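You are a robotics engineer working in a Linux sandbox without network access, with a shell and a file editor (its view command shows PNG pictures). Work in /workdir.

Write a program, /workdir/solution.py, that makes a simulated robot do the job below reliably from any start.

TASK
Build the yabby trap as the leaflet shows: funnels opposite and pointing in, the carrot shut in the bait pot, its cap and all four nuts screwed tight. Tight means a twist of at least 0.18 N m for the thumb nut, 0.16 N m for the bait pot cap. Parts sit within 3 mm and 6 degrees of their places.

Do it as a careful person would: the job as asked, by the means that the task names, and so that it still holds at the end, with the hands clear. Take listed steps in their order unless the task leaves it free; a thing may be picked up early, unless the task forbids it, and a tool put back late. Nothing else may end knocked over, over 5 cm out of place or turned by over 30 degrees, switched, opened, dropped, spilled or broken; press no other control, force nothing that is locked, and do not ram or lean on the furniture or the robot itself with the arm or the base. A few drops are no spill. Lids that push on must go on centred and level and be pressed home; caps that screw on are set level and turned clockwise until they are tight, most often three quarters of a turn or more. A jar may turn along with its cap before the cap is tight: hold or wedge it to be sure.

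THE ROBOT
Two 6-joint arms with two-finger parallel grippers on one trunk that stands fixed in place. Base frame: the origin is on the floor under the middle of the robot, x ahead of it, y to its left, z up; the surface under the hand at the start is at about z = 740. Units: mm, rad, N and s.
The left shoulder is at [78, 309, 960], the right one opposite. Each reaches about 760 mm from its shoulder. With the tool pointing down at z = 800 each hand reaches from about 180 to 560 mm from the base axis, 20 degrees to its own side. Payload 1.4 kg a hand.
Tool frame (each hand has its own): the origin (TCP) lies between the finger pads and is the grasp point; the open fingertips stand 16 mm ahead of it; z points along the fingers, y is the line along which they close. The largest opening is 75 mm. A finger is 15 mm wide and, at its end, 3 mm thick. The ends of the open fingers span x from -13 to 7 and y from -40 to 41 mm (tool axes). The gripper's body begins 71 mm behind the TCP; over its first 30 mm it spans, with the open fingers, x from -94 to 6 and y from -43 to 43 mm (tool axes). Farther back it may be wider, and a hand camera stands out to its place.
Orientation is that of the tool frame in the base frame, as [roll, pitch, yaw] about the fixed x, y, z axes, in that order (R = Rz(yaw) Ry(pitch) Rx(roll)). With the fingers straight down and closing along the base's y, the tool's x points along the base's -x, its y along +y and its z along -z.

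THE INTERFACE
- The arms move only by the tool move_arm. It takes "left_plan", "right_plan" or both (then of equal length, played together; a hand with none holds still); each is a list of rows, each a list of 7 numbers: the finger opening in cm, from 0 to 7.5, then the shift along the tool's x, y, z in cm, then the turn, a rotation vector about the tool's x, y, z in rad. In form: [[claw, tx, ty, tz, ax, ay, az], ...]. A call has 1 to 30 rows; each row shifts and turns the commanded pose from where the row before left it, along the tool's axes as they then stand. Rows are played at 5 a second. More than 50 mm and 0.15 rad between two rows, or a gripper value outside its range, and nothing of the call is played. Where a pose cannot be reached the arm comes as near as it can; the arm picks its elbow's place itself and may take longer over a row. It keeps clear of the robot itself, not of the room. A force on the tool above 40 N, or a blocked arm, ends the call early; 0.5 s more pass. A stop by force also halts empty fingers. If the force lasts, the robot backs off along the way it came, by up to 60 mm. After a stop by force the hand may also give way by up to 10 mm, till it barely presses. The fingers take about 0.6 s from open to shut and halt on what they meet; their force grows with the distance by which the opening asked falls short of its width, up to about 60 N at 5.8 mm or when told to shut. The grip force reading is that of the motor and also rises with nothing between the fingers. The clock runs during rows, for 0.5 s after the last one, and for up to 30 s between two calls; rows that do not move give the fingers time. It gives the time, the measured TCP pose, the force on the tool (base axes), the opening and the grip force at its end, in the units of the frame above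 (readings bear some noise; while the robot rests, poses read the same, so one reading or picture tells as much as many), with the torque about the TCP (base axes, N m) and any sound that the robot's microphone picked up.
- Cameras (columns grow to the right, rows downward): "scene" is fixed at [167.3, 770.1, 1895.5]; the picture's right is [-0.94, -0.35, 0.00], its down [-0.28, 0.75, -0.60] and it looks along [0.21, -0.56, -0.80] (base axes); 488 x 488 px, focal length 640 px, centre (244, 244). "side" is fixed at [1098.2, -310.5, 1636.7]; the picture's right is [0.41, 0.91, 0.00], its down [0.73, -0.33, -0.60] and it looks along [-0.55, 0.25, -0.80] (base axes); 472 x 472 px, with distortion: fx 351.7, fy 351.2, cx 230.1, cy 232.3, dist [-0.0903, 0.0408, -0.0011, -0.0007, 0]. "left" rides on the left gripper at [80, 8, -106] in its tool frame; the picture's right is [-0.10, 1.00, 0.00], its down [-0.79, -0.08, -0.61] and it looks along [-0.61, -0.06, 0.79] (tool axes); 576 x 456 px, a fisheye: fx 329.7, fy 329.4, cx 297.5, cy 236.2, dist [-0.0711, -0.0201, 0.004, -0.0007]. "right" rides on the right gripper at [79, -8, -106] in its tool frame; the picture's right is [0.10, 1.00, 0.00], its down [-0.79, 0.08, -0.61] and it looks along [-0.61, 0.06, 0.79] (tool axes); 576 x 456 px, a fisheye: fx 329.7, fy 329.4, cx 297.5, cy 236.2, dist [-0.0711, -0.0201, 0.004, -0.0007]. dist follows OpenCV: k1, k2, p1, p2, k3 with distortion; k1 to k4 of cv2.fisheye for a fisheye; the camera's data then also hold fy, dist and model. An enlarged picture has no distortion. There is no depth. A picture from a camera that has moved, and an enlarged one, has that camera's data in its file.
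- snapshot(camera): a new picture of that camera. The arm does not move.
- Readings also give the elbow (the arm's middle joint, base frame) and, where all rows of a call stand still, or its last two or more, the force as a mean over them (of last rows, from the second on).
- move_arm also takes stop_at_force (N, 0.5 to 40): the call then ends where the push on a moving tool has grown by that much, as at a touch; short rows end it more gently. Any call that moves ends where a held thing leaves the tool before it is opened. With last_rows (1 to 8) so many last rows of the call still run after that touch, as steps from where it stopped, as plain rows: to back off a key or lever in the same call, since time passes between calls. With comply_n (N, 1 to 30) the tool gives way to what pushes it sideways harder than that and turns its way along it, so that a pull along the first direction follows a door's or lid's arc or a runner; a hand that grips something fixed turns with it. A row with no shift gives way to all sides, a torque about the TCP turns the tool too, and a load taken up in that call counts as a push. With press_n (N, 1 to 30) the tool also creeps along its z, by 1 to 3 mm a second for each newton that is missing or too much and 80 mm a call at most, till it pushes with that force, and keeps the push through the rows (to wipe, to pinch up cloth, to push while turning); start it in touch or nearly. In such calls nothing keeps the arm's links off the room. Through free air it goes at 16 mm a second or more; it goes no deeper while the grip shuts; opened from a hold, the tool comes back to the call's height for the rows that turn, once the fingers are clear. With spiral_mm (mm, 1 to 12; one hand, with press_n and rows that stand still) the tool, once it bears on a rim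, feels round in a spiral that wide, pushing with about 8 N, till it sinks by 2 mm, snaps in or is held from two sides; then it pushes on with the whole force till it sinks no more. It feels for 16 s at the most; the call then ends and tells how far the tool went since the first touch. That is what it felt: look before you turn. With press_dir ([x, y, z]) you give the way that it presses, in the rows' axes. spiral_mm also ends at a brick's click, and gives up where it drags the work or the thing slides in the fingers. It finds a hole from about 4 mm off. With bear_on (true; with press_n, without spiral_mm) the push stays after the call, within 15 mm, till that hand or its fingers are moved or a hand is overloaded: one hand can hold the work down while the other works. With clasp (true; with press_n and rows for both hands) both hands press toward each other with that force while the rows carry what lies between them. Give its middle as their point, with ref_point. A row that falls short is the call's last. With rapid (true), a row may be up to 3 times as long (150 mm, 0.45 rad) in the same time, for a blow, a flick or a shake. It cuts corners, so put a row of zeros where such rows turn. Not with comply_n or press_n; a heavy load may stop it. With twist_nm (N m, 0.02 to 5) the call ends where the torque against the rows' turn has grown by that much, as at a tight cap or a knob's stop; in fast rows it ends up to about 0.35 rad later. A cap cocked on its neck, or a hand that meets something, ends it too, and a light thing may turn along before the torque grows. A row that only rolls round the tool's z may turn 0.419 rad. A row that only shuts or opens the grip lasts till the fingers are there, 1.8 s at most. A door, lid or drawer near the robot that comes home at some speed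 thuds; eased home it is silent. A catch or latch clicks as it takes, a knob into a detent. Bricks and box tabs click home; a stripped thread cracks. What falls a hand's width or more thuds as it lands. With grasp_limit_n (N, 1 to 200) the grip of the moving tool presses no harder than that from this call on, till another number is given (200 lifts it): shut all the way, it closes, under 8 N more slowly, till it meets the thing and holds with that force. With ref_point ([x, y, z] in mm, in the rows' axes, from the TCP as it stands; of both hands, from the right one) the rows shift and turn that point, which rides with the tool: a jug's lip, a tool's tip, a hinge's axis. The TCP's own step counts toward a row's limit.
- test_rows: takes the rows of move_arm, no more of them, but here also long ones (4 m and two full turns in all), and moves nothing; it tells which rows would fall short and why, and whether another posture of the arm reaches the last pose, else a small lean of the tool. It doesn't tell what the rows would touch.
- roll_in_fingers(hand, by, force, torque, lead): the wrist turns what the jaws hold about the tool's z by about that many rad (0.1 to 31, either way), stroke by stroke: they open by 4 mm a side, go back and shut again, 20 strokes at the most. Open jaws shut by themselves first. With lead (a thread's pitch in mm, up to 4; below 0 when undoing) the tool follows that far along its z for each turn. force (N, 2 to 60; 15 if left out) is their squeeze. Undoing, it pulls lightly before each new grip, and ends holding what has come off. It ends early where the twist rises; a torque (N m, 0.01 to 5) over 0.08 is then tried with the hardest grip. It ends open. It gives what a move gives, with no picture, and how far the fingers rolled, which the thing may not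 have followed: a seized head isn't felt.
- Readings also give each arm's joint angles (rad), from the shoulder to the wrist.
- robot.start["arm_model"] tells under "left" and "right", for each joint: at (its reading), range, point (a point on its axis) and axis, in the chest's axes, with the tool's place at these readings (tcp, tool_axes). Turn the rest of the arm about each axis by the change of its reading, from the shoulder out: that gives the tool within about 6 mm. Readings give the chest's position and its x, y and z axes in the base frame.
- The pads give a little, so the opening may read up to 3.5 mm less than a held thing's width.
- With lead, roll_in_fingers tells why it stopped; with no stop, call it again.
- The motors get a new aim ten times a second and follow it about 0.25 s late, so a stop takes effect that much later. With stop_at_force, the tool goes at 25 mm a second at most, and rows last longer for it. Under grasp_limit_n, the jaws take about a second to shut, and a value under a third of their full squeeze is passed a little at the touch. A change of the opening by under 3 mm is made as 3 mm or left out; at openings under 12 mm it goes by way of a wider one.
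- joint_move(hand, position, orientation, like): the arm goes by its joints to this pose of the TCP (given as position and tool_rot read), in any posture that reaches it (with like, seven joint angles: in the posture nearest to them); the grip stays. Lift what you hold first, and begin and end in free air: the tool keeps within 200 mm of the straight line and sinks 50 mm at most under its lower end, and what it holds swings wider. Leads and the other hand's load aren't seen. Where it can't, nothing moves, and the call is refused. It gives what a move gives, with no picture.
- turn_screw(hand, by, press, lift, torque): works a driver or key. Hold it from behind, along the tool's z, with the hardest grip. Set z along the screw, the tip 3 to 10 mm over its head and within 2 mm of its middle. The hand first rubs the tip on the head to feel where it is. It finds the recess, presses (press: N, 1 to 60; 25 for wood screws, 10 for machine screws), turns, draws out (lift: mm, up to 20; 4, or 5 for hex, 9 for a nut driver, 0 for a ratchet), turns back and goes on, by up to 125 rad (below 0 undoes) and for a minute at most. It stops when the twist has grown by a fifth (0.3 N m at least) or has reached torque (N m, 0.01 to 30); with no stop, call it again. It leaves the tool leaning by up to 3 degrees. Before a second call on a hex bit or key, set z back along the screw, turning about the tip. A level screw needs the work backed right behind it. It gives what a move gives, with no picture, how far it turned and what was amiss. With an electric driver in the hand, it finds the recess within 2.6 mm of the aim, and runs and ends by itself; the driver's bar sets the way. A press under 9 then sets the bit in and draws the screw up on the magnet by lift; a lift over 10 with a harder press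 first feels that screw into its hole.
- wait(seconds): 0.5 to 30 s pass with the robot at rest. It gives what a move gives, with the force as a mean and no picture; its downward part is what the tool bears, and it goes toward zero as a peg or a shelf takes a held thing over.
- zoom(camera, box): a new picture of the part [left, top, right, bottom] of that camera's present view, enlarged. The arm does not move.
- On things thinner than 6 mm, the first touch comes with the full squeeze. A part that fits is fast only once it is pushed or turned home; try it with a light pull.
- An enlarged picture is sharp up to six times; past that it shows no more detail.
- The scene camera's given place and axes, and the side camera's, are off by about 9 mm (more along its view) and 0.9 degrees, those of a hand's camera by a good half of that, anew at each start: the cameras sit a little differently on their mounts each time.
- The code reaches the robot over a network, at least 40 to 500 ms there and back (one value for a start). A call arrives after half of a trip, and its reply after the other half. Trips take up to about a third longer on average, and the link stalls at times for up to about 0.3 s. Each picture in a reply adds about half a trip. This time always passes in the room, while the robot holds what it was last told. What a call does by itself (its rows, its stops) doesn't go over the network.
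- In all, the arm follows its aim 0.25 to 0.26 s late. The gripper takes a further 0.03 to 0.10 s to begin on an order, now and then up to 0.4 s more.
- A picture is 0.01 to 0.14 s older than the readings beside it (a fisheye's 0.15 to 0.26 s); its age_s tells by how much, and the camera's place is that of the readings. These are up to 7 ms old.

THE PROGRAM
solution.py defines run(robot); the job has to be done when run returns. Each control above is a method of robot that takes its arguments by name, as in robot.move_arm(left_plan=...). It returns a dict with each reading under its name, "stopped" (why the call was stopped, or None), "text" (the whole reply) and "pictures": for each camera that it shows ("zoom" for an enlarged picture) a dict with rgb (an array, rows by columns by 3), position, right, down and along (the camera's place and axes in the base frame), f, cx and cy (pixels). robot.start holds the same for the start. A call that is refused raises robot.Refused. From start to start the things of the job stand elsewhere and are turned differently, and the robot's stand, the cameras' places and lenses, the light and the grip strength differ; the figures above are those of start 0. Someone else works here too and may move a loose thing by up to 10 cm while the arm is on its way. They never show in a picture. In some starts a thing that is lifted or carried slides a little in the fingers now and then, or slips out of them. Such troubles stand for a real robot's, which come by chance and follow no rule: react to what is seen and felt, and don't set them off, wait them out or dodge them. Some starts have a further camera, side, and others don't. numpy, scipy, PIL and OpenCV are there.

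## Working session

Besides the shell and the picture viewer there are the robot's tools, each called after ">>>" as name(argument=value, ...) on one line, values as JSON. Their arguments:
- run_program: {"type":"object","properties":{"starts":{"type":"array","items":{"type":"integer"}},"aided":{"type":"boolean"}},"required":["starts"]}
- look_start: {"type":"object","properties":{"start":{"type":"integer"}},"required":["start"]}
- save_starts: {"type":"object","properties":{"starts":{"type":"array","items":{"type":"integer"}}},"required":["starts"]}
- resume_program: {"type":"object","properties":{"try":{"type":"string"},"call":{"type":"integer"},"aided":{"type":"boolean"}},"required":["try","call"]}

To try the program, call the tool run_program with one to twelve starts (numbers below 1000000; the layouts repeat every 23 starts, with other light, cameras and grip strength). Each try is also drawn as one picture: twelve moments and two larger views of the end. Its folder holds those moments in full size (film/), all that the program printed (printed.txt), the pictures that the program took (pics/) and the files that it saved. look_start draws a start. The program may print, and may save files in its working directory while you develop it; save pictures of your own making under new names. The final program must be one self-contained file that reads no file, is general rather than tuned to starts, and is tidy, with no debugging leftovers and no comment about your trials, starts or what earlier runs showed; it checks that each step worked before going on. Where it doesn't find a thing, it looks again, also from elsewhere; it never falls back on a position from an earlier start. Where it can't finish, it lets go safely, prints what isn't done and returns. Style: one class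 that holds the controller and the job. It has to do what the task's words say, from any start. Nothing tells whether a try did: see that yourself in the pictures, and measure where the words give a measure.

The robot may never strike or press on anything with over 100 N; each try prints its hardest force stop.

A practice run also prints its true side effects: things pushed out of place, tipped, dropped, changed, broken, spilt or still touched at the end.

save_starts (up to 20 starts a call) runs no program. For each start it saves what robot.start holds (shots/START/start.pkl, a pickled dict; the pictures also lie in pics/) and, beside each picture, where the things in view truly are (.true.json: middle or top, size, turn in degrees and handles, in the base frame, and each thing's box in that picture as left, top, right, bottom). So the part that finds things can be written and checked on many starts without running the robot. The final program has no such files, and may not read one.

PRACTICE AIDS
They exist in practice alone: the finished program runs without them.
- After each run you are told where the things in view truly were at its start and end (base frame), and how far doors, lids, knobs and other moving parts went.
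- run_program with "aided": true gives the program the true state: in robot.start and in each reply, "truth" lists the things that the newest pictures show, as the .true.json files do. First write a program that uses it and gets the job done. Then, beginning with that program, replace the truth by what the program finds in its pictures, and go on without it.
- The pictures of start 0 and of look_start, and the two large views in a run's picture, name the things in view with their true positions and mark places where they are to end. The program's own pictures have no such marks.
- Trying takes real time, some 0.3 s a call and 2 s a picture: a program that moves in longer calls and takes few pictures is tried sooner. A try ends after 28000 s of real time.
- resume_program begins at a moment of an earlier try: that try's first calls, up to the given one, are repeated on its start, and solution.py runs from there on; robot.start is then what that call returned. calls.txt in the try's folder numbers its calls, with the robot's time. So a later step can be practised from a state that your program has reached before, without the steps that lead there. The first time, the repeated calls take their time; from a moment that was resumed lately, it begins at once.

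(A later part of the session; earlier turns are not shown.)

```bash
cd /workdir; ls; ls tools runs v; cat tools/kin.py tools/exp.py; cat v/layouts.txt
```

```text
pics
runs
shots
solution.py
start0
tools
v
runs:
003_start9
004_start0
005_start19
006_start0
007_start19
008_start1
008_start2
008_start5

tools:
__pycache__
cal0.py
cal1.py
cal2.py
cal3.py
edge0.py
env.py
exp.py
f1.py
f2.py
grid.py
kin.py
m1.py
mosaic.py

v:
cal1.pkl
cal2.pkl
layouts.txt
m_scene0.png
m_scene1.png
m_side0.png
m_side1.png
z.png
z1.png
import numpy as np
from scipy.spatial.transform import Rotation as Rot
def rot(v): return Rot.from_rotvec(np.asarray(v,float)).as_matrix()
def rvec(R): return Rot.from_matrix(R).as_rotvec()
def Rz(a): return rot([0,0,a])
def Ry(a): return rot([0,a,0])
def Rx(a): return rot([a,0,0])
def T(R=np.eye(3),p=(0,0,0)):
    M=np.eye(4); M[:3,:3]=R; M[:3,3]=p; return M
def inv(M): return T(M[:3,:3].T,-M[:3,:3].T@M[:3,3])
DOWN=np.diag([-1.,1,-1])
def zero_model(start,h):
    m=start['arm_model'][h]; idx=[0,1,3,4,5,6]
    P=np.array(m['point'])[idx]+[0,0,960]; A=np.array(m['axis'])[idx]; q=np.array(m['at'])[idx]
    A/=np.linalg.norm(A,axis=1)[:,None]
    M=T(np.array(m['tool_axes']).T,np.array(m['tcp'])+[0,0,960])
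    ref=np.array([0,0,np.pi/2,np.pi/2,np.pi/2,0])
    for j in range(6):
        R=rot(A[j]*(ref[j]-q[j])); G=T(R,P[j]-R@P[j])
        P[j+1:]=P[j+1:]@R.T+G[:3,3]; A[j+1:]=A[j+1:]@R.T; M=G@M
    return P,A,M

SIDE={'left':1,'right':-1}
LO=np.array([-2.583,-1.536,0.035,-1.536,0.035,-2.059]); HI=np.array([3.019,2.059,3.054,1.536,3.107,2.059])
FORE=np.hypot(245,60); BEND=np.arctan2(60,245)
def frames(h,q):
    s=SIDE[h]
    F1=T(Rz(-s*q[0]),[60,300*s,960])
    F2=F1@T(Ry(q[1]),[20,0,0])
    F3=F2@T(Ry(q[2]),[0,0,264])
    F4=F3@T(Ry(q[3]),[-60,0,245])
    F5=F4@T(Rz(0)@Rx(-s*(q[4]-np.pi/2)),[0,0,74])
    F6=F5@T(Rz(-s*q[5]))
    return [F1,F2,F3,F4,F5,F6,F6@T(p=[44,0,166.3])]
def fk(h,q): return frames(h,q)[-1]
def ik(h,M):
    s=SIDE[h]; R=M[:3,:3]
    W=M[:3,3]-R@[44,0,166.3]-[60,300*s,960]
    hd=np.arctan2(W[1],W[0]); A=Rz(-hd)@R; z=A[:,2]
    pitch=np.arctan2(z[0],z[2])
    if pitch<-np.pi/2+1: pitch+=2*np.pi
    a=-np.arcsin(np.clip(z[1],-1,1))
    B=(Ry(pitch)@Rx(a)).T@A; b=np.arctan2(B[1,0],B[0,0])
    r=np.hypot(W[0],W[1])-20-74*np.sin(pitch); v=W[2]-74*np.cos(pitch)
    d=np.hypot(r,v); c=(d*d-264**2-FORE**2)/(2*264*FORE)
    e=np.arccos(np.clip(c,-1,1))
    q2=np.arctan2(r,v)-np.arctan2(FORE*np.sin(e),264+FORE*np.cos(e))
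    q=np.array([-s*hd,q2,e+BEND,pitch-q2-e-BEND,np.pi/2-s*a,-s*b])
    margin=min((q-LO).min(),(HI-q).min(),(264+FORE-d)/100)
    return q,margin
def down(yaw=0,tilt=0,p=(0,0,0)):
    return T(Rz(yaw)@Ry(-tilt)@DOWN,p)
import numpy as np, pickle, time
from kin import *
np.set_printoptions(precision=2,suppress=True,linewidth=200)
class Ex:
    def __init__(s,robot):
        s.robot=robot; s.r=robot.start; s.log=[]; s.cmd={h:s.pose(h) for h in SIDE}; s.claw={h:7.5 for h in SIDE}
    def pose(s,h): return T(Rot.from_euler('xyz',s.r[h+'_tool_rot']).as_matrix(),s.r[h+'_position'])
    def q(s,h): return np.array(s.r[h+'_joint angles'])[[0,1,3,4,5,6]]
    def call(s,n,**k):
        r=getattr(s.robot,n)(**k)
        if 'left_position' in r: s.r=r
        return r
    def rows(s,h,path,claw=None,**k):
        if claw is not None: s.claw[h]=claw
        rows=[]; C=s.cmd[h]
        for M in path:
            D=inv(C)@M; rows.append([s.claw[h],*(D[:3,3]/10),*rvec(D[:3,:3])]); C=M
        for i in range(0,len(rows),30):
            r=s.call('move_arm',**{h+'_plan':[[float(x) for x in w] for w in rows[i:i+30]]},**k)
            if r['stopped']: print('STOP',r['stopped']); s.cmd[h]=s.pose(h); return r
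        s.cmd[h]=C; return r
    def line(s,h,M,step=25,claw=None,hold=0,**k):
        C=s.cmd[h]; v=rvec(C[:3,:3].T@M[:3,:3]); d=M[:3,3]-C[:3,3]
        n=int(max(1,np.ceil(np.linalg.norm(d)/step),np.ceil(np.linalg.norm(v)/0.12)))
        return s.rows(h,[T(C[:3,:3]@rot(v*i/n),C[:3,3]+d*i/n) for i in range(1,n+1)]+[M]*hold,claw,**k)
    def joints(s,h,M,hold=0):
        q0=ik(h,s.cmd[h])[0]; q1,m=ik(h,M)
        if m<0: print('UNREACH',h,M[:3,3],q1,m); return None
        n=1
        while True:
            P=[fk(h,q0+(q1-q0)*i/n) for i in range(n+1)]
            if all(np.linalg.norm(a[:3,3]-b[:3,3])<35 and np.linalg.norm(rvec(a[:3,:3].T@b[:3,:3]))<0.13 for a,b in zip(P,P[1:])): break
            n+=1
        return s.rows(h,P[1:]+[P[-1]]*hold)
    def grip(s,h,claw,n=2,**k): return s.rows(h,[s.cmd[h]]*n,claw,**k)
    def snap(s,cam,box=None,tag=''):
        r=s.call('zoom',camera=cam,box=[float(b) for b in box]) if box is not None else s.call('snapshot',camera=cam)
        p=r['pictures']['zoom' if box is not None else cam]
        s.log.append(dict(tag=tag,cam=cam,pic=p,r={k:v for k,v in s.r.items() if k not in('pictures','text')},truth=r.get('truth'),cmd=dict(s.cmd)))
        return p
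    def show(s,h,tag=''):
        r=s.r; D=inv(s.cmd[h])@s.pose(h)
        print(tag,h,'t',r['time'],'p',np.array(r[h+'_position']),'err',np.array(r[h+'_position'])-s.cmd[h][:3,3],np.degrees(s.cmd[h][:3,:3]@rvec(D[:3,:3])),'F',r[h+'_force'],'T',r[h+'_ft_torque'],'gap',r[h+'_finger_gap'],r[h+'_grip_force'])
    def save(s): pickle.dump(s.log,open('log.pkl','wb'))
CAM={h:T(np.array([[-0.098*s,0.995,0],[-0.787,-0.077*s,-0.612],[-0.609,-0.06*s,0.791]]).T,[79.8,7.5*s,-106]) for h,s in SIDE.items()}
for h in CAM:
    u,_,v=np.linalg.svd(CAM[h][:3,:3]); CAM[h][:3,:3]=u@v
def aim(h,target,dist,az,el):
    """tool pose with the camera looking at target along azimuth az, el below the horizon"""
    z=np.array([np.cos(el)*np.cos(az),np.cos(el)*np.sin(az),-np.sin(el)])
    R=Rz(az)@Ry(-(np.pi/2-el-0.656))@DOWN
    c=R@CAM[h][:3,2]
    return T(R,np.array(target)-dist*c-R@CAM[h][:3,3])
def camT(p): 
    R=np.array([p['right'],p['down'],p['along']]).T; u,_,v=np.linalg.svd(R); return T(u@v,p['position'])
def project(p,X,C=None):
    C=camT(p) if C is None else C
    x=(np.atleast_2d(X)-C[:3,3])@C[:3,:3]
    f=np.array([p['f'],p.get('fy',p['f'])]); c=np.array([p['cx'],p['cy']])
    if p.get('model')=='fisheye':
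        r=np.hypot(x[:,0],x[:,1])+1e-9; t=np.arctan2(r,x[:,2]); k=p['dist']
        td=t*(1+k[0]*t**2+k[1]*t**4+k[2]*t**6+k[3]*t**8); return x[:,:2]*(td/r)[:,None]*f+c
    u=x[:,:2]/x[:,2:]
    if p.get('model')=='radial':
        k=p['dist']; r2=(u**2).sum(1,keepdims=True); u=u*(1+k[0]*r2+k[1]*r2**2)
    return u*f+c
--- 0
   yabby trap base [(588, -44, -91)]
   corner post [(363, 331, -104), (613, 405, -123), (481, 392, -119), (535, 365, -114)]
   mesh wall [(550, 136, 4), (546, 190, 4)]
   funnel wall [(541, 253, 4), (537, 307, 4)]
   carrot chunk [(399, -448, 129)]
   top rim [(716, -431, -1)]
   thumb nut [(566, -226, -148), (497, -278, -42), (361, 4, -156), (508, -442, -153)]
   bait pot cap [(364, -307, -96)]
--- 1
   yabby trap base [(571, 102, -82)]
   corner post [(348, 592, -88), (309, 486, -111), (482, 614, -59), (510, 537, -80)]
   mesh wall [(502, 292, 3), (500, 346, 3)]
   funnel wall [(496, 409, 3), (494, 463, 3)]
   carrot chunk [(639, -403, -81)]
   top rim [(585, -207, -81)]
   thumb nut [(310, -175, -104), (558, -501, 53), (329, -18, 48), (318, 119, 136)]
   bait pot cap [(382, -145, -89)]
--- 2
   yabby trap base [(610, 52, -97)]
   corner post [(351, 443, -120), (391, 382, -98), (443, 519, -52), (661, 483, -82)]
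   mesh wall [(556, 237, 4), (552, 291, 4)]
   funnel wall [(548, 354, 4), (544, 407, 4)]
   carrot chunk [(493, -367, 157)]
   top rim [(740, -278, -17)]
   thumb nut [(504, -247, 36), (368, -115, 107), (248, -197, 43), (517, -525, 108)]
   bait pot cap [(365, -267, -46)]
--- 3
   yabby trap base [(423, 211, -93)]
   corner post [(316, 569, -85), (360, 636, -127), (549, 694, -83), (365, 535, -79)]
   mesh wall [(509, 383, -1), (510, 437, -1)]
   funnel wall [(511, 501, -1), (512, 555, -1)]
   carrot chunk [(453, -284, 124)]
   top rim [(725, -97, -15)]
   thumb nut [(320, -119, 15), (652, 108, -66), (314, -5, -105), (506, -56, -143)]
   bait pot cap [(650, -304, 5)]
--- 4
   yabby trap base [(606, -49, -89)]
   corner post [(521, 467, -111), (418, 389, -115), (670, 317, -111), (479, 369, -51)]
   mesh wall [(494, 129, -1), (495, 183, -1)]
   funnel wall [(497, 246, -1), (498, 300, -1)]
   carrot chunk [(533, -380, 58)]
   top rim [(771, -362, -178)]
   thumb nut [(478, -237, -108), (343, -131, -6), (427, -232, 114), (457, -523, 138)]
   bait pot cap [(394, -373, 146)]
--- 5
   yabby trap base [(602, 49, -96)]
   corner post [(605, 546, -99), (452, 489, -122), (675, 458, -99), (665, 374, -88)]
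   mesh wall [(485, 238, 1), (484, 292, 1)]
   funnel wall [(482, 355, 1), (481, 409, 1)]
   carrot chunk [(407, -459, -143)]
   top rim [(632, -261, -99)]
   thumb nut [(354, -55, -68), (275, -283, 133), (328, -266, -25), (420, -136, 14)]
   bait pot cap [(550, -496, 33)]
--- 6
   yabby trap base [(583, 15, -91)]
   corner post [(438, 491, -123), (422, 372, -116), (485, 441, -64), (414, 280, -55)]
   mesh wall [(565, 194, 0), (565, 248, 0)]
   funnel wall [(566, 311, 0), (566, 365, 0)]
   carrot chunk [(538, -314, 155)]
   top rim [(719, -310, -97)]
   thumb nut [(334, -155, -2), (417, -84, 126), (323, -413, 98), (378, -310, 19)]
   bait pot cap [(392, -546, -72)]
--- 7
   yabby trap base [(573, 49, -97)]
   corner post [(593, 548, -85), (398, 469, -81), (463, 466, -130), (528, 506, -104)]
   mesh wall [(519, 238, -4), (523, 292, -4)]
   funnel wall [(527, 355, -4), (531, 409, -4)]
   carrot chunk [(584, -427, 130)]
   top rim [(663, -255, -89)]
   thumb nut [(420, -177, 24), (379, 56, -157), (272, -194, 66), (384, -335, 134)]
   bait pot cap [(468, -329, 106)]
--- 8
   yabby trap base [(570, 112, -91)]
   corner post [(354, 558, -113), (416, 526, -131), (663, 607, -75), (573, 527, -58)]
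   mesh wall [(552, 291, -3), (555, 345, -3)]
   funnel wall [(558, 408, -3), (561, 462, -3)]
   carrot chunk [(435, -298, 106)]
   top rim [(677, -171, -96)]
   thumb nut [(405, -93, -32), (487, -459, 125), (351, -255, 115), (384, -346, -76)]
   bait pot cap [(329, -63, 61)]
--- 9
   yabby trap base [(500, 213, -91)]
   corner post [(473, 721, -109), (308, 600, -127), (619, 690, -72), (355, 481, -108)]
   mesh wall [(529, 382, 0), (529, 436, 0)]
   funnel wall [(529, 499, 0), (528, 553, 0)]
   carrot chunk [(619, -342, 176)]
   top rim [(594, -134, 103)]
   thumb nut [(277, -70, 116), (338, 207, 115), (361, -115, -118), (327, -318, -157)]
   bait pot cap [(369, -229, -146)]
--- 10
   yabby trap base [(573, -42, -95)]
   corner post [(413, 367, -79), (397, 314, -84), (485, 381, -126), (595, 385, -102)]
   mesh wall [(567, 139, 4), (563, 192, 4)]
   funnel wall [(558, 255, 4), (554, 309, 4)]
   carrot chunk [(289, -198, 18)]
   top rim [(645, -330, -1)]
   thumb nut [(468, -232, -70), (365, 7, -90), (402, -223, 99), (530, -572, 79)]
   bait pot cap [(445, -491, -138)]
--- 11
   yabby trap base [(638, 105, -87)]
   corner post [(407, 534, -88), (488, 553, -84), (636, 560, -110), (486, 501, -91)]
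   mesh wall [(472, 279, -3), (475, 333, -3)]
   funnel wall [(478, 396, -3), (481, 450, -3)]
   carrot chunk [(382, -206, 148)]
   top rim [(664, -214, -93)]
   thumb nut [(436, 88, 17), (281, -305, 141), (406, -118, 120), (370, -7, -115)]
   bait pot cap [(456, -192, -9)]
--- 12
   yabby trap base [(595, 47, -87)]
   corner post [(477, 559, -112), (438, 489, -117), (647, 523, -84), (488, 488, -78)]
   mesh wall [(539, 244, -1), (540, 298, -1)]
   funnel wall [(541, 361, -1), (542, 415, -1)]
   carrot chunk [(467, -436, -132)]
   top rim [(639, -243, -87)]
   thumb nut [(334, 70, 157), (382, -42, -56), (456, -313, -88), (676, -420, -136)]
   bait pot cap [(381, -199, 55)]
--- 13
   yabby trap base [(625, -40, -91)]
   corner post [(374, 296, -114), (451, 365, -69), (624, 432, -53), (426, 267, -96)]
   mesh wall [(558, 136, -4), (562, 190, -4)]
   funnel wall [(566, 253, -4), (570, 307, -4)]
   carrot chunk [(506, -543, 135)]
   top rim [(787, -336, -175)]
   thumb nut [(455, -197, 114), (268, -473, 98), (608, -228, -92), (529, -419, 44)]
   bait pot cap [(348, -354, 60)]
--- 14
   yabby trap base [(598, 34, -89)]
   corner post [(466, 547, -55), (582, 475, -66), (412, 468, -114), (631, 460, -75)]
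   mesh wall [(471, 221, 2), (469, 275, 2)]
   funnel wall [(467, 338, 2), (466, 392, 2)]
   carrot chunk [(462, -173, 79)]
   top rim [(729, -283, 92)]
   thumb nut [(330, 79, -158), (479, -457, -176), (330, -112, 55), (309, -347, -88)]
   bait pot cap [(463, -390, 44)]
--- 15
   yabby trap base [(577, 19, -179)]
   corner post [(317, 465, -103), (535, 454, -89), (501, 503, -56), (470, 409, -109)]
   mesh wall [(484, 192, 1), (483, 246, 1)]
   funnel wall [(483, 309, 1), (482, 363, 1)]
   carrot chunk [(403, -247, 166)]
   top rim [(656, -276, -82)]
   thumb nut [(476, -260, -11), (441, -412, -95), (372, 76, -11), (333, 3, 24)]
   bait pot cap [(371, -425, 8)]
--- 16
   yabby trap base [(623, -22, -84)]
   corner post [(618, 429, -73), (374, 409, -99), (569, 480, -84), (427, 431, -77)]
   mesh wall [(557, 175, 12), (546, 227, 12)]
   funnel wall [(532, 289, 12), (521, 342, 12)]
   carrot chunk [(476, -499, -89)]
   top rim [(669, -311, 180)]
   thumb nut [(334, 80, 10), (626, -583, 155), (501, -255, -56), (418, -22, 1)]
   bait pot cap [(370, -159, -62)]
--- 17
   yabby trap base [(623, 7, -94)]
   corner post [(401, 452, -91), (397, 364, -87), (695, 431, -71), (505, 430, -80)]
   mesh wall [(571, 186, 1), (570, 240, 1)]
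   funnel wall [(568, 303, 1), (566, 357, 1)]
   carrot chunk [(530, -482, 138)]
   top rim [(694, -273, -88)]
   thumb nut [(522, -304, 92), (396, 50, 177), (442, -32, 167), (721, -493, 38)]
   bait pot cap [(381, -341, 58)]
--- 18
   yabby trap base [(574, 14, 0)]
   corner post [(349, 446, -53), (369, 356, -103), (476, 471, -99), (445, 404, -111)]
   mesh wall [(502, 183, -2), (504, 237, -2)]
   funnel wall [(506, 300, -2), (508, 354, -2)]
   carrot chunk [(377, -276, -135)]
   top rim [(672, -319, 90)]
   thumb nut [(382, 121, 137), (536, -542, -77), (469, -167, 158), (324, -303, -114)]
   bait pot cap [(390, -388, 136)]
--- 19
   yabby trap base [(301, 7, -177)]
   corner post [(362, 451, -102), (420, 386, -99), (465, 511, -89), (354, 334, -70)]
   mesh wall [(556, 143, 2), (554, 197, 2)]
   funnel wall [(551, 260, 2), (550, 314, 2)]
   carrot chunk [(428, -336, -105)]
   top rim [(767, -253, -5)]
   thumb nut [(344, -422, 110), (302, -204, 41), (543, -369, -108), (521, -574, -37)]
   bait pot cap [(497, -134, -16)]
--- 20
   yabby trap base [(571, 62, -91)]
   corner post [(361, 490, -93), (465, 454, -118), (501, 533, -77), (543, 500, -81)]
   mesh wall [(544, 233, 3), (541, 287, 3)]
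   funnel wall [(537, 350, 3), (534, 404, 3)]
   carrot chunk [(397, -197, -119)]
   top rim [(700, -314, 85)]
   thumb nut [(351, 115, -100), (401, -365, -52), (374, -53, -54), (518, -393, -145)]
   bait pot cap [(435, -273, 136)]
--- 21
   yabby trap base [(620, 104, -85)]
   corner post [(346, 433, -123), (606, 524, -110), (650, 548, -99), (513, 546, -84)]
   mesh wall [(526, 285, -3), (529, 339, -3)]
   funnel wall [(533, 402, -3), (536, 456, -3)]
   carrot chunk [(386, -242, 101)]
   top rim [(673, -229, -93)]
   thumb nut [(380, -143, -170), (300, -89, 6), (522, -410, 60), (351, -317, -88)]
   bait pot cap [(410, -21, 92)]
--- 22
   yabby trap base [(411, 402, -41)]
   corner post [(-20, 568, -61), (40, 547, -61), (-25, 627, -81), (94, 700, -63)]
   mesh wall [(254, 525, 44), (216, 564, 44)]
   funnel wall [(172, 610, 44), (135, 648, 44)]
   carrot chunk [(391, -82, 70)]
   top rim [(592, 165, -48)]
   thumb nut [(279, 213, -79), (273, 121, 49), (476, 44, 28), (247, 161, 159)]
   bait pot cap [(665, -51, 80)]
--- 23
   yabby trap base [(588, -44, -91)]
   corner post [(363, 331, -104), (613, 405, -123), (481, 392, -119), (535, 365, -114)]
   mesh wall [(550, 136, 4), (546, 190, 4)]
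   funnel wall [(541, 253, 4), (537, 307, 4)]
   carrot chunk [(399, -448, 129)]
   top rim [(716, -431, -1)]
   thumb nut [(566, -226, -148), (497, -278, -42), (361, 4, -156), (508, -442, -153)]
   bait pot cap [(364, -307, -96)]
--- 24
   yabby trap base [(571, 102, -82)]
   corner post [(348, 592, -88), (309, 486, -111), (482, 614, -59), (510, 537, -80)]
   mesh wall [(502, 292, 3), (500, 346, 3)]
   funnel wall [(497, 409, 3), (494, 463, 3)]
   carrot chunk [(639, -403, -81)]
   top rim [(585, -208, -81)]
   thumb nut [(310, -175, -104), (558, -501, 53), (329, -18, 48), (318, 119, 136)]
   bait pot cap [(382, -145, -89)]
--- 25
   yabby trap base [(610, 52, -97)]
   corner post [(351, 443, -120), (391, 382, -98), (443, 519, -52), (661, 483, -82)]
   mesh wall [(556, 237, 4), (552, 291, 4)]
   funnel wall [(548, 354, 4), (544, 407, 4)]
   carrot chunk [(493, -367, 157)]
   top rim [(740, -278, -17)]
   thumb nut [(504, -247, 36), (368, -115, 107), (248, -197, 43), (517, -525, 108)]
   bait pot cap [(365, -267, -46)]
```

View /workdir/start0/pics/000_scene.png

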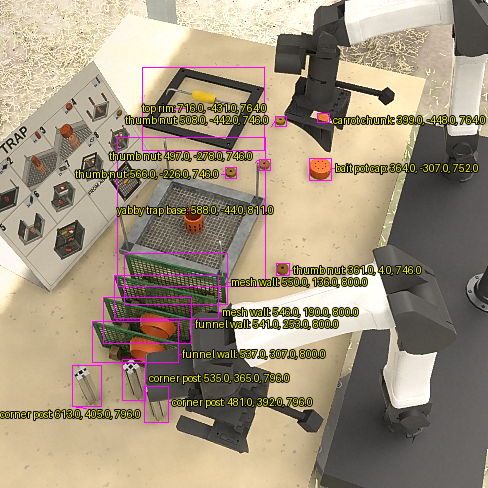

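```bash
cd /workdir; cat tools/edge0.py tools/cal0.py tools/cal3.py tools/mosaic.py; ls runs/005_start19/pics | head -60; python3 -c "
import pickle
L=pickle.load(open('runs/005_start19/log.pkl','rb'))
for i,e in enumerate(L): print(i,e['tag'],e['cam'],e['pic']['rgb'].shape,round(e['pic']['f']))"
```

```text
import sys; sys.path.insert(0,'/workdir/tools')
from exp import *
import cv2
from scipy.optimize import least_squares
def feat(rgb):
    f=rgb.astype(np.float32); return np.dstack([f.mean(2),(f[...,0]-f[...,2])*1.0,(f[...,1]-(f[...,0]+f[...,2])/2)*1.0])
def seg(a,b,step=8,trim=2):
    a,b=np.array(a,float),np.array(b,float); L=np.linalg.norm(b-a); n=max(1,int(round((L-2*trim)/step))); t=(b-a)/L
    s=trim+(np.arange(n)+.5)*(L-2*trim)/n
    return np.c_[a+s[:,None]*t,np.tile(t,(n,1))]
def segn(a,b,n):
    a,b=np.array(a,float),np.array(b,float); t=(b-a)/np.linalg.norm(b-a)
    return np.c_[a+((np.arange(n)+.5)/n)[:,None]*(b-a),np.tile(t,(n,1))]
def circ(c,r,n=24):
    a=np.arange(n)*2*np.pi/n
    return np.c_[c[0]+r*np.cos(a),c[1]+r*np.sin(a),np.full(n,c[2]),-np.sin(a),np.cos(a),np.zeros(n)]
def sil(c,r,z0,z1,eye,n):
    d=np.array(eye[:2])-c[:2]; D=np.hypot(*d); a0=np.arctan2(d[1],d[0]); b=np.arccos(min(r/D,1))
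    return np.vstack([segn([c[0]+r*np.cos(a),c[1]+r*np.sin(a),z0],[c[0]+r*np.cos(a),c[1]+r*np.sin(a),z1],n) for a in (a0-b,a0+b)])
def turn4(E):
    return np.vstack([np.c_[E[:,:3]@Rz(k*np.pi/2).T,E[:,3:]@Rz(k*np.pi/2).T] for k in range(4)])
def profiles(F,uv,n,reach,al=2):
    k=np.arange(-reach-1,reach+2); a=np.arange(-al,al+1); t=np.c_[-n[:,1],n[:,0]]
    G=uv[:,None,None]+k[None,:,None,None]*n[:,None,None]+a[None,None,:,None]*t[:,None,None]
    G=G.reshape(len(uv),-1,2).astype(np.float32)
    I=cv2.remap(F,G[...,0],G[...,1],cv2.INTER_LINEAR,borderMode=cv2.BORDER_REPLICATE).reshape(len(uv),len(k),len(a),3).mean(2)
    return np.linalg.norm(I[:,2:]-I[:,:-2],axis=2)/2,I[:,1:-1]
def match(F,uv,n,reach,sig,gmin=2.5):
    g,I=profiles(F,uv,n,reach); k=np.arange(-reach,reach+1)
    pk=np.zeros_like(g,bool); pk[:,1:-1]=(g[:,1:-1]>=g[:,:-2])&(g[:,1:-1]>g[:,2:])&(g[:,1:-1]>gmin)
    s=pk*np.minimum(g,25)**.7*np.exp(-k**2/2/sig**2); j=np.clip(s.argmax(1),1,2*reach-1); i=np.arange(len(g))
    a,b,c=g[i,j-1],g[i,j],g[i,j+1]; d=k[j]+np.clip(.5*(a-c)/np.minimum(a-2*b+c,-1e-6),-.5,.5)
    return d,(s.max(1)>0)*np.minimum(b,12)/12
def proj(p,C,E):
    uv=project(p,E[:,:3],C)-PIX; t=project(p,E[:,:3]+.05*E[:,3:6],C)-PIX-uv; t/=np.linalg.norm(t,axis=1)[:,None]+1e-12
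    return uv,np.c_[t[:,1],-t[:,0]]
PIX=0.0
def draw(p,uv,w=None,s=2):
    im=cv2.resize(p['rgb'],None,fx=s,fy=s,interpolation=cv2.INTER_CUBIC).copy()
    for i,u in enumerate(uv):
        if np.all(np.abs(u)<3000): cv2.circle(im,(int((u[0]+.5)*s*8-4),int((u[1]+.5)*s*8-4)),9,(0,255,0) if w is None or w[i]>0 else (255,0,255),-1,cv2.LINE_AA,3)
    return im
from edge0 import *
from mosaic import mosaic
G0=dict(h=16,o=127,i=100,r=112,rr=3,tip=142,pz=48,pr=22,pi=18,sk=99.5)
def base_edges(g,eye):
    E=[];K=[]
    def add(e,k): E.append(e); K.extend([k]*len(e))
    add(turn4(segn([g['o'],-120,g['h']],[g['o'],120,g['h']],20)),'o')
    add(turn4(segn([g['i'],-95,g['h']],[g['i'],95,g['h']],16)),'i')
    add(turn4(np.vstack([segn([g['sk'],102,g['h']],[g['sk'],124,g['h']],3),segn([102,g['sk'],g['h']],[124,g['sk'],g['h']],3)])),'sk')
    add(turn4(segn([g['o'],-120,0],[g['o'],120,0],20)),'b')
    for a,b in ((1,1),(1,-1),(-1,1),(-1,-1)):
        add(sil(np.array([a*g['r'],b*g['r']]),g['rr'],22,138,eye,10),'rod'); add(circ([a*g['r'],b*g['r'],g['tip']],g.get('tr',2),8),'tip')
    add(circ([0,0,g['pz']],g['pr']),'po'); add(circ([0,0,g['pz']],g['pi']),'pi')
    return np.vstack(E),np.array(K)
def fmask(p):
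    rgb=cv2.GaussianBlur(p['rgb'],(0,0),1.5); dark=(rgb.max(2)<95).astype(np.uint8)
    dark=cv2.morphologyEx(dark,cv2.MORPH_OPEN,np.ones((9,9)))
    return cv2.dilate(dark,np.ones((11,11)))>0
def valid(p,uv,E,K,eye):
    H,W=p['rgb'].shape[:2]; ok=(uv[:,0]>5)&(uv[:,1]>5)&(uv[:,0]<W-6)&(uv[:,1]<H-6)
    j=np.clip(uv.round().astype(int),0,[W-1,H-1]); ok&=~p['mask'][j[:,1],j[:,0]]
    out=np.where(np.abs(E[:,3:4])>.5,E[:,:3]*[0,1,0],E[:,:3]*[1,0,0])
    ok&=~((K=='b')&(((eye-E[:,:3])*out).sum(1)/127<40))
    return ok
def fit(p,C,g,scheds):
    for reach,sig in scheds:
        E,K=base_edges(g,C[:3,3]); uv,n=proj(p,C,E); ok=valid(p,uv,E,K,C[:3,3])
        d,w=match(p['F'],uv,n,reach,sig); w*=ok; tgt=uv+d[:,None]*n
        r=least_squares(lambda x:np.r_[w*((project(p,E[:,:3],C@T(rot(x[:3]),x[3:]))-tgt)*n).sum(1),x[3:]/10*sig/3],np.zeros(6),loss='cauchy',f_scale=max(sig/3,.4),x_scale=[.01]*3+[1]*3,max_nfev=15)
        C=C@T(rot(r.x[:3]),r.x[3:])
    res=r.fun[:-3]/np.maximum(w,1e-6)
    return C,((np.abs(res)<.8)&(w>0)).sum()/ok.sum(),(E,K,tgt,n,w*(np.abs(res)<1.5))
if __name__=='__main__':
    L=pickle.load(open(sys.argv[1]+'/log.pkl','rb')); B=T(Rz(np.radians(3)),[301,7,740]); out=[]; ims=[]
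    for l in L:
        if l['tag'] not in('cal','calz'): continue
        p=l['pic']; p['F']=feat(p['rgb']); p['mask']=fmask(p); C0=inv(B)@camT(p)
        if l['tag']=='cal':
            f=p['rgb'].astype(float); m=((f[...,0]>1.6*f[...,1])&(f[...,0]>70)).astype(np.uint8)
            n,lab,st,cen=cv2.connectedComponentsWithStats(cv2.morphologyEx(m,cv2.MORPH_CLOSE,np.ones((5,5))))
            u=project(p,[0,0,28],C0)[0]; c=[cen[i] for i in range(1,n) if st[i,4]>300]; c=min(c,key=lambda c:np.linalg.norm(c-u))
            x=least_squares(lambda x:project(p,[0,0,28],C0@T(rot([*x,0])))[0]-c,[0,0]).x; C1=C0@T(rot([*x,0]))
            best=None
            for a in (-.07,-.035,0,.035,.07):
                ax=-C1[:3,3]+[0,0,28]; ax/=np.linalg.norm(ax); C2=C1.copy(); C2[:3,:3]=rot(ax*a)@C1[:3,:3]
                r=fit(p,C2,G0,[(14,8),(10,6),(8,4),(5,2.5),(4,1.5),(3,1.2)])
                if best is None or r[1]>best[1]: best=r
        else: best=fit(p,out[-1]['C'],G0,[(5,2.5),(4,1.5),(3,1.2)])
        C,s,o=best; D=inv(C0)@C
        print(l['cam'],l['tag'],round(s,2),np.degrees(rvec(D[:3,:3])),D[:3,3]); out.append(dict(l=l,C=C,s=s))
        ims.append(draw(p,project(p,o[0][:,:3],C),o[4]))
    pickle.dump(out,open(sys.argv[1]+'/fit.pkl','wb')); mosaic(ims[:4],'/workdir/v/z.png',2,900)
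from cal2 import *
V,g=pickle.load(open('../v/cal2.pkl','rb'))
for v in V:
    p=v['p']; C=v['C']; E,K=base_edges(g,C[:3,3]); uv,n=proj(p,C,E); ok=valid(p,uv,E,K,C[:3,3]); d,w=match(p['F'],uv,n,3,1.2); w=w*ok/(1+(d/.6)**2)
    f=lambda C:((project(p,E[:,:3],C)-uv)*n).sum(1)
    J=np.array([f(C@T(rot(e[:3]),e[3:]))/1e-4 for e in np.eye(6)*1e-4]).T
    v['S']=np.linalg.inv(J.T@(w[:,None]*J))*1.0
MASS=[(1,[0,0,130],1.5),(2,[-50,0,120],1.0),(3,[0,0,40],.45),(4,[0,0,20],.4),(5,[0,0,70],.75)]
def torque(h,q):
    F=frames(h,q); s=SIDE[h]; ax=[-s*F[0][:3,2],F[1][:3,1],F[2][:3,1],F[3][:3,1],-s*F[4][:3,0],-s*F[5][:3,2]]; t=np.zeros(6)
    for k,c,m in MASS:
        P=F[k][:3,:3]@c+F[k][:3,3]
        for j in range(k+1): t[j]+=np.cross((P-F[j][:3,3])/1000,[0,0,-9.8*m])@ax[j]
    return t
for h in SIDE:
    W=[v for v in V if v['l']['cam']==h and v['l']['tag']=='cal']
    for v in W:
        r=v['l']['r']; v['q']=ik(h,T(Rot.from_euler('xyz',r[h+'_tool_rot']).as_matrix(),r[h+'_position']))[0]; v['tq']=torque(h,v['q']); v['e']=ik(h,v['l']['cmd'][h])[0]-v['q']
    def err(x,v,dq=0):
        B=T(Rz(np.radians(3)+x[12]),[301+x[13],7+x[14],740]); D=inv(B@v['C'])@fk(h,v['q']+x[:6]+x[15:21]*v['tq']+dq)@CAM[h]@T(rot(x[6:9]),x[9:12]); return np.r_[rvec(D[:3,:3]),D[:3,3]]
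    pr=np.r_[[.02]*6,[.01]*3,[3]*3,.005,.3,.3,[.01]*6]; n=len(pr)
    def res(x): return np.r_[x[:n]/pr,x[n:]/.008,np.concatenate([np.linalg.solve(np.linalg.cholesky(v['S']),err(x,v,x[n+6*i:n+6*i+6])) for i,v in enumerate(W)])]
    r=least_squares(res,np.zeros(n+6*len(W)),x_scale=np.r_[pr,[.008]*6*len(W)],max_nfev=8); x=r.x
    print(h,'off',x[:6]*1000,'mount',x[6:9]*1000,x[9:12],'flex',x[15:21]*1000,x[12:15],r.cost)
    f=lambda v:' '.join('%6.1f'%x for x in v)
    for i,v in enumerate(W): print('dq',f(x[n+6*i:n+6*i+6]*1000),'| q',f(v['q']*10),'| tq',f(v['tq'][1:]),'| e',f(v['e']*1000))
import sys,glob
from PIL import Image,ImageDraw
def mosaic(fs,out,cols=3,size=576):
    rows=(len(fs)+cols-1)//cols
    W=Image.new('RGB',(cols*size,rows*size))
    for k,f in enumerate(fs):
        im=(Image.open(f) if isinstance(f,str) else Image.fromarray(f)).convert('RGB'); s=size/max(im.size)
        im=im.resize((int(im.size[0]*s),int(im.size[1]*s)),Image.LANCZOS)
        ImageDraw.Draw(im).text((3,3),f.split('/')[-1] if isinstance(f,str) else str(k),fill=(255,0,255))
        W.paste(im,((k%cols)*size,(k//cols)*size))
    W.save(out)
if __name__=='__main__':
    mosaic(sys.argv[3:],'/workdir/v/z.png',int(sys.argv[1]),int(sys.argv[2]))
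000_left.json
000_left.png
000_right.json
000_right.png
000_scene.json
000_scene.png
000_side.json
000_side.png
003_right.json
003_right.png
004_zoom.json
004_zoom.png
005_zoom.json
005_zoom.png
008_right.json
008_right.png
009_zoom.json
009_zoom.png
013_right.json
013_right.png
014_zoom.json
014_zoom.png
017_right.json
017_right.png
018_zoom.json
018_zoom.png
020_right.json
020_right.png
021_zoom.json
021_zoom.png
025_right.json
025_right.png
026_zoom.json
026_zoom.png
030_left.json
030_left.png
031_zoom.json
031_zoom.png
033_left.json
033_left.png
034_zoom.json
034_zoom.png
037_left.json
037_left.png
038_zoom.json
038_zoom.png
0 base right (456, 576, 3) 330
1 base right (576, 576, 3) 515
2 base right (576, 576, 3) 1538
3 base2 right (456, 576, 3) 330
4 base2 right (576, 576, 3) 514
5 nut right (456, 576, 3) 330
6 nut right (576, 576, 3) 1596
7 cap right (456, 576, 3) 330
8 cap right (576, 576, 3) 1221
9 carrot right (456, 576, 3) 330
10 carrot right (576, 576, 3) 1356
11 rim right (456, 576, 3) 330
12 rim right (576, 576, 3) 417
13 post left (456, 576, 3) 330
14 post left (576, 576, 3) 1783
15 post2 left (456, 576, 3) 330
16 post2 left (576, 576, 3) 897
17 rack left (456, 576, 3) 330
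18 rack left (576, 576, 3) 552
```

```bash
cd /workdir; P=runs/005_start19/pics; python3 tools/mosaic.py 3 576 $P/004_zoom.png $P/014_zoom.png $P/018_zoom.png $P/021_zoom.png $P/026_zoom.png $P/031_zoom.png $P/034_zoom.png $P/037_left.png $P/038_zoom.png
```

```text
(no output)
```

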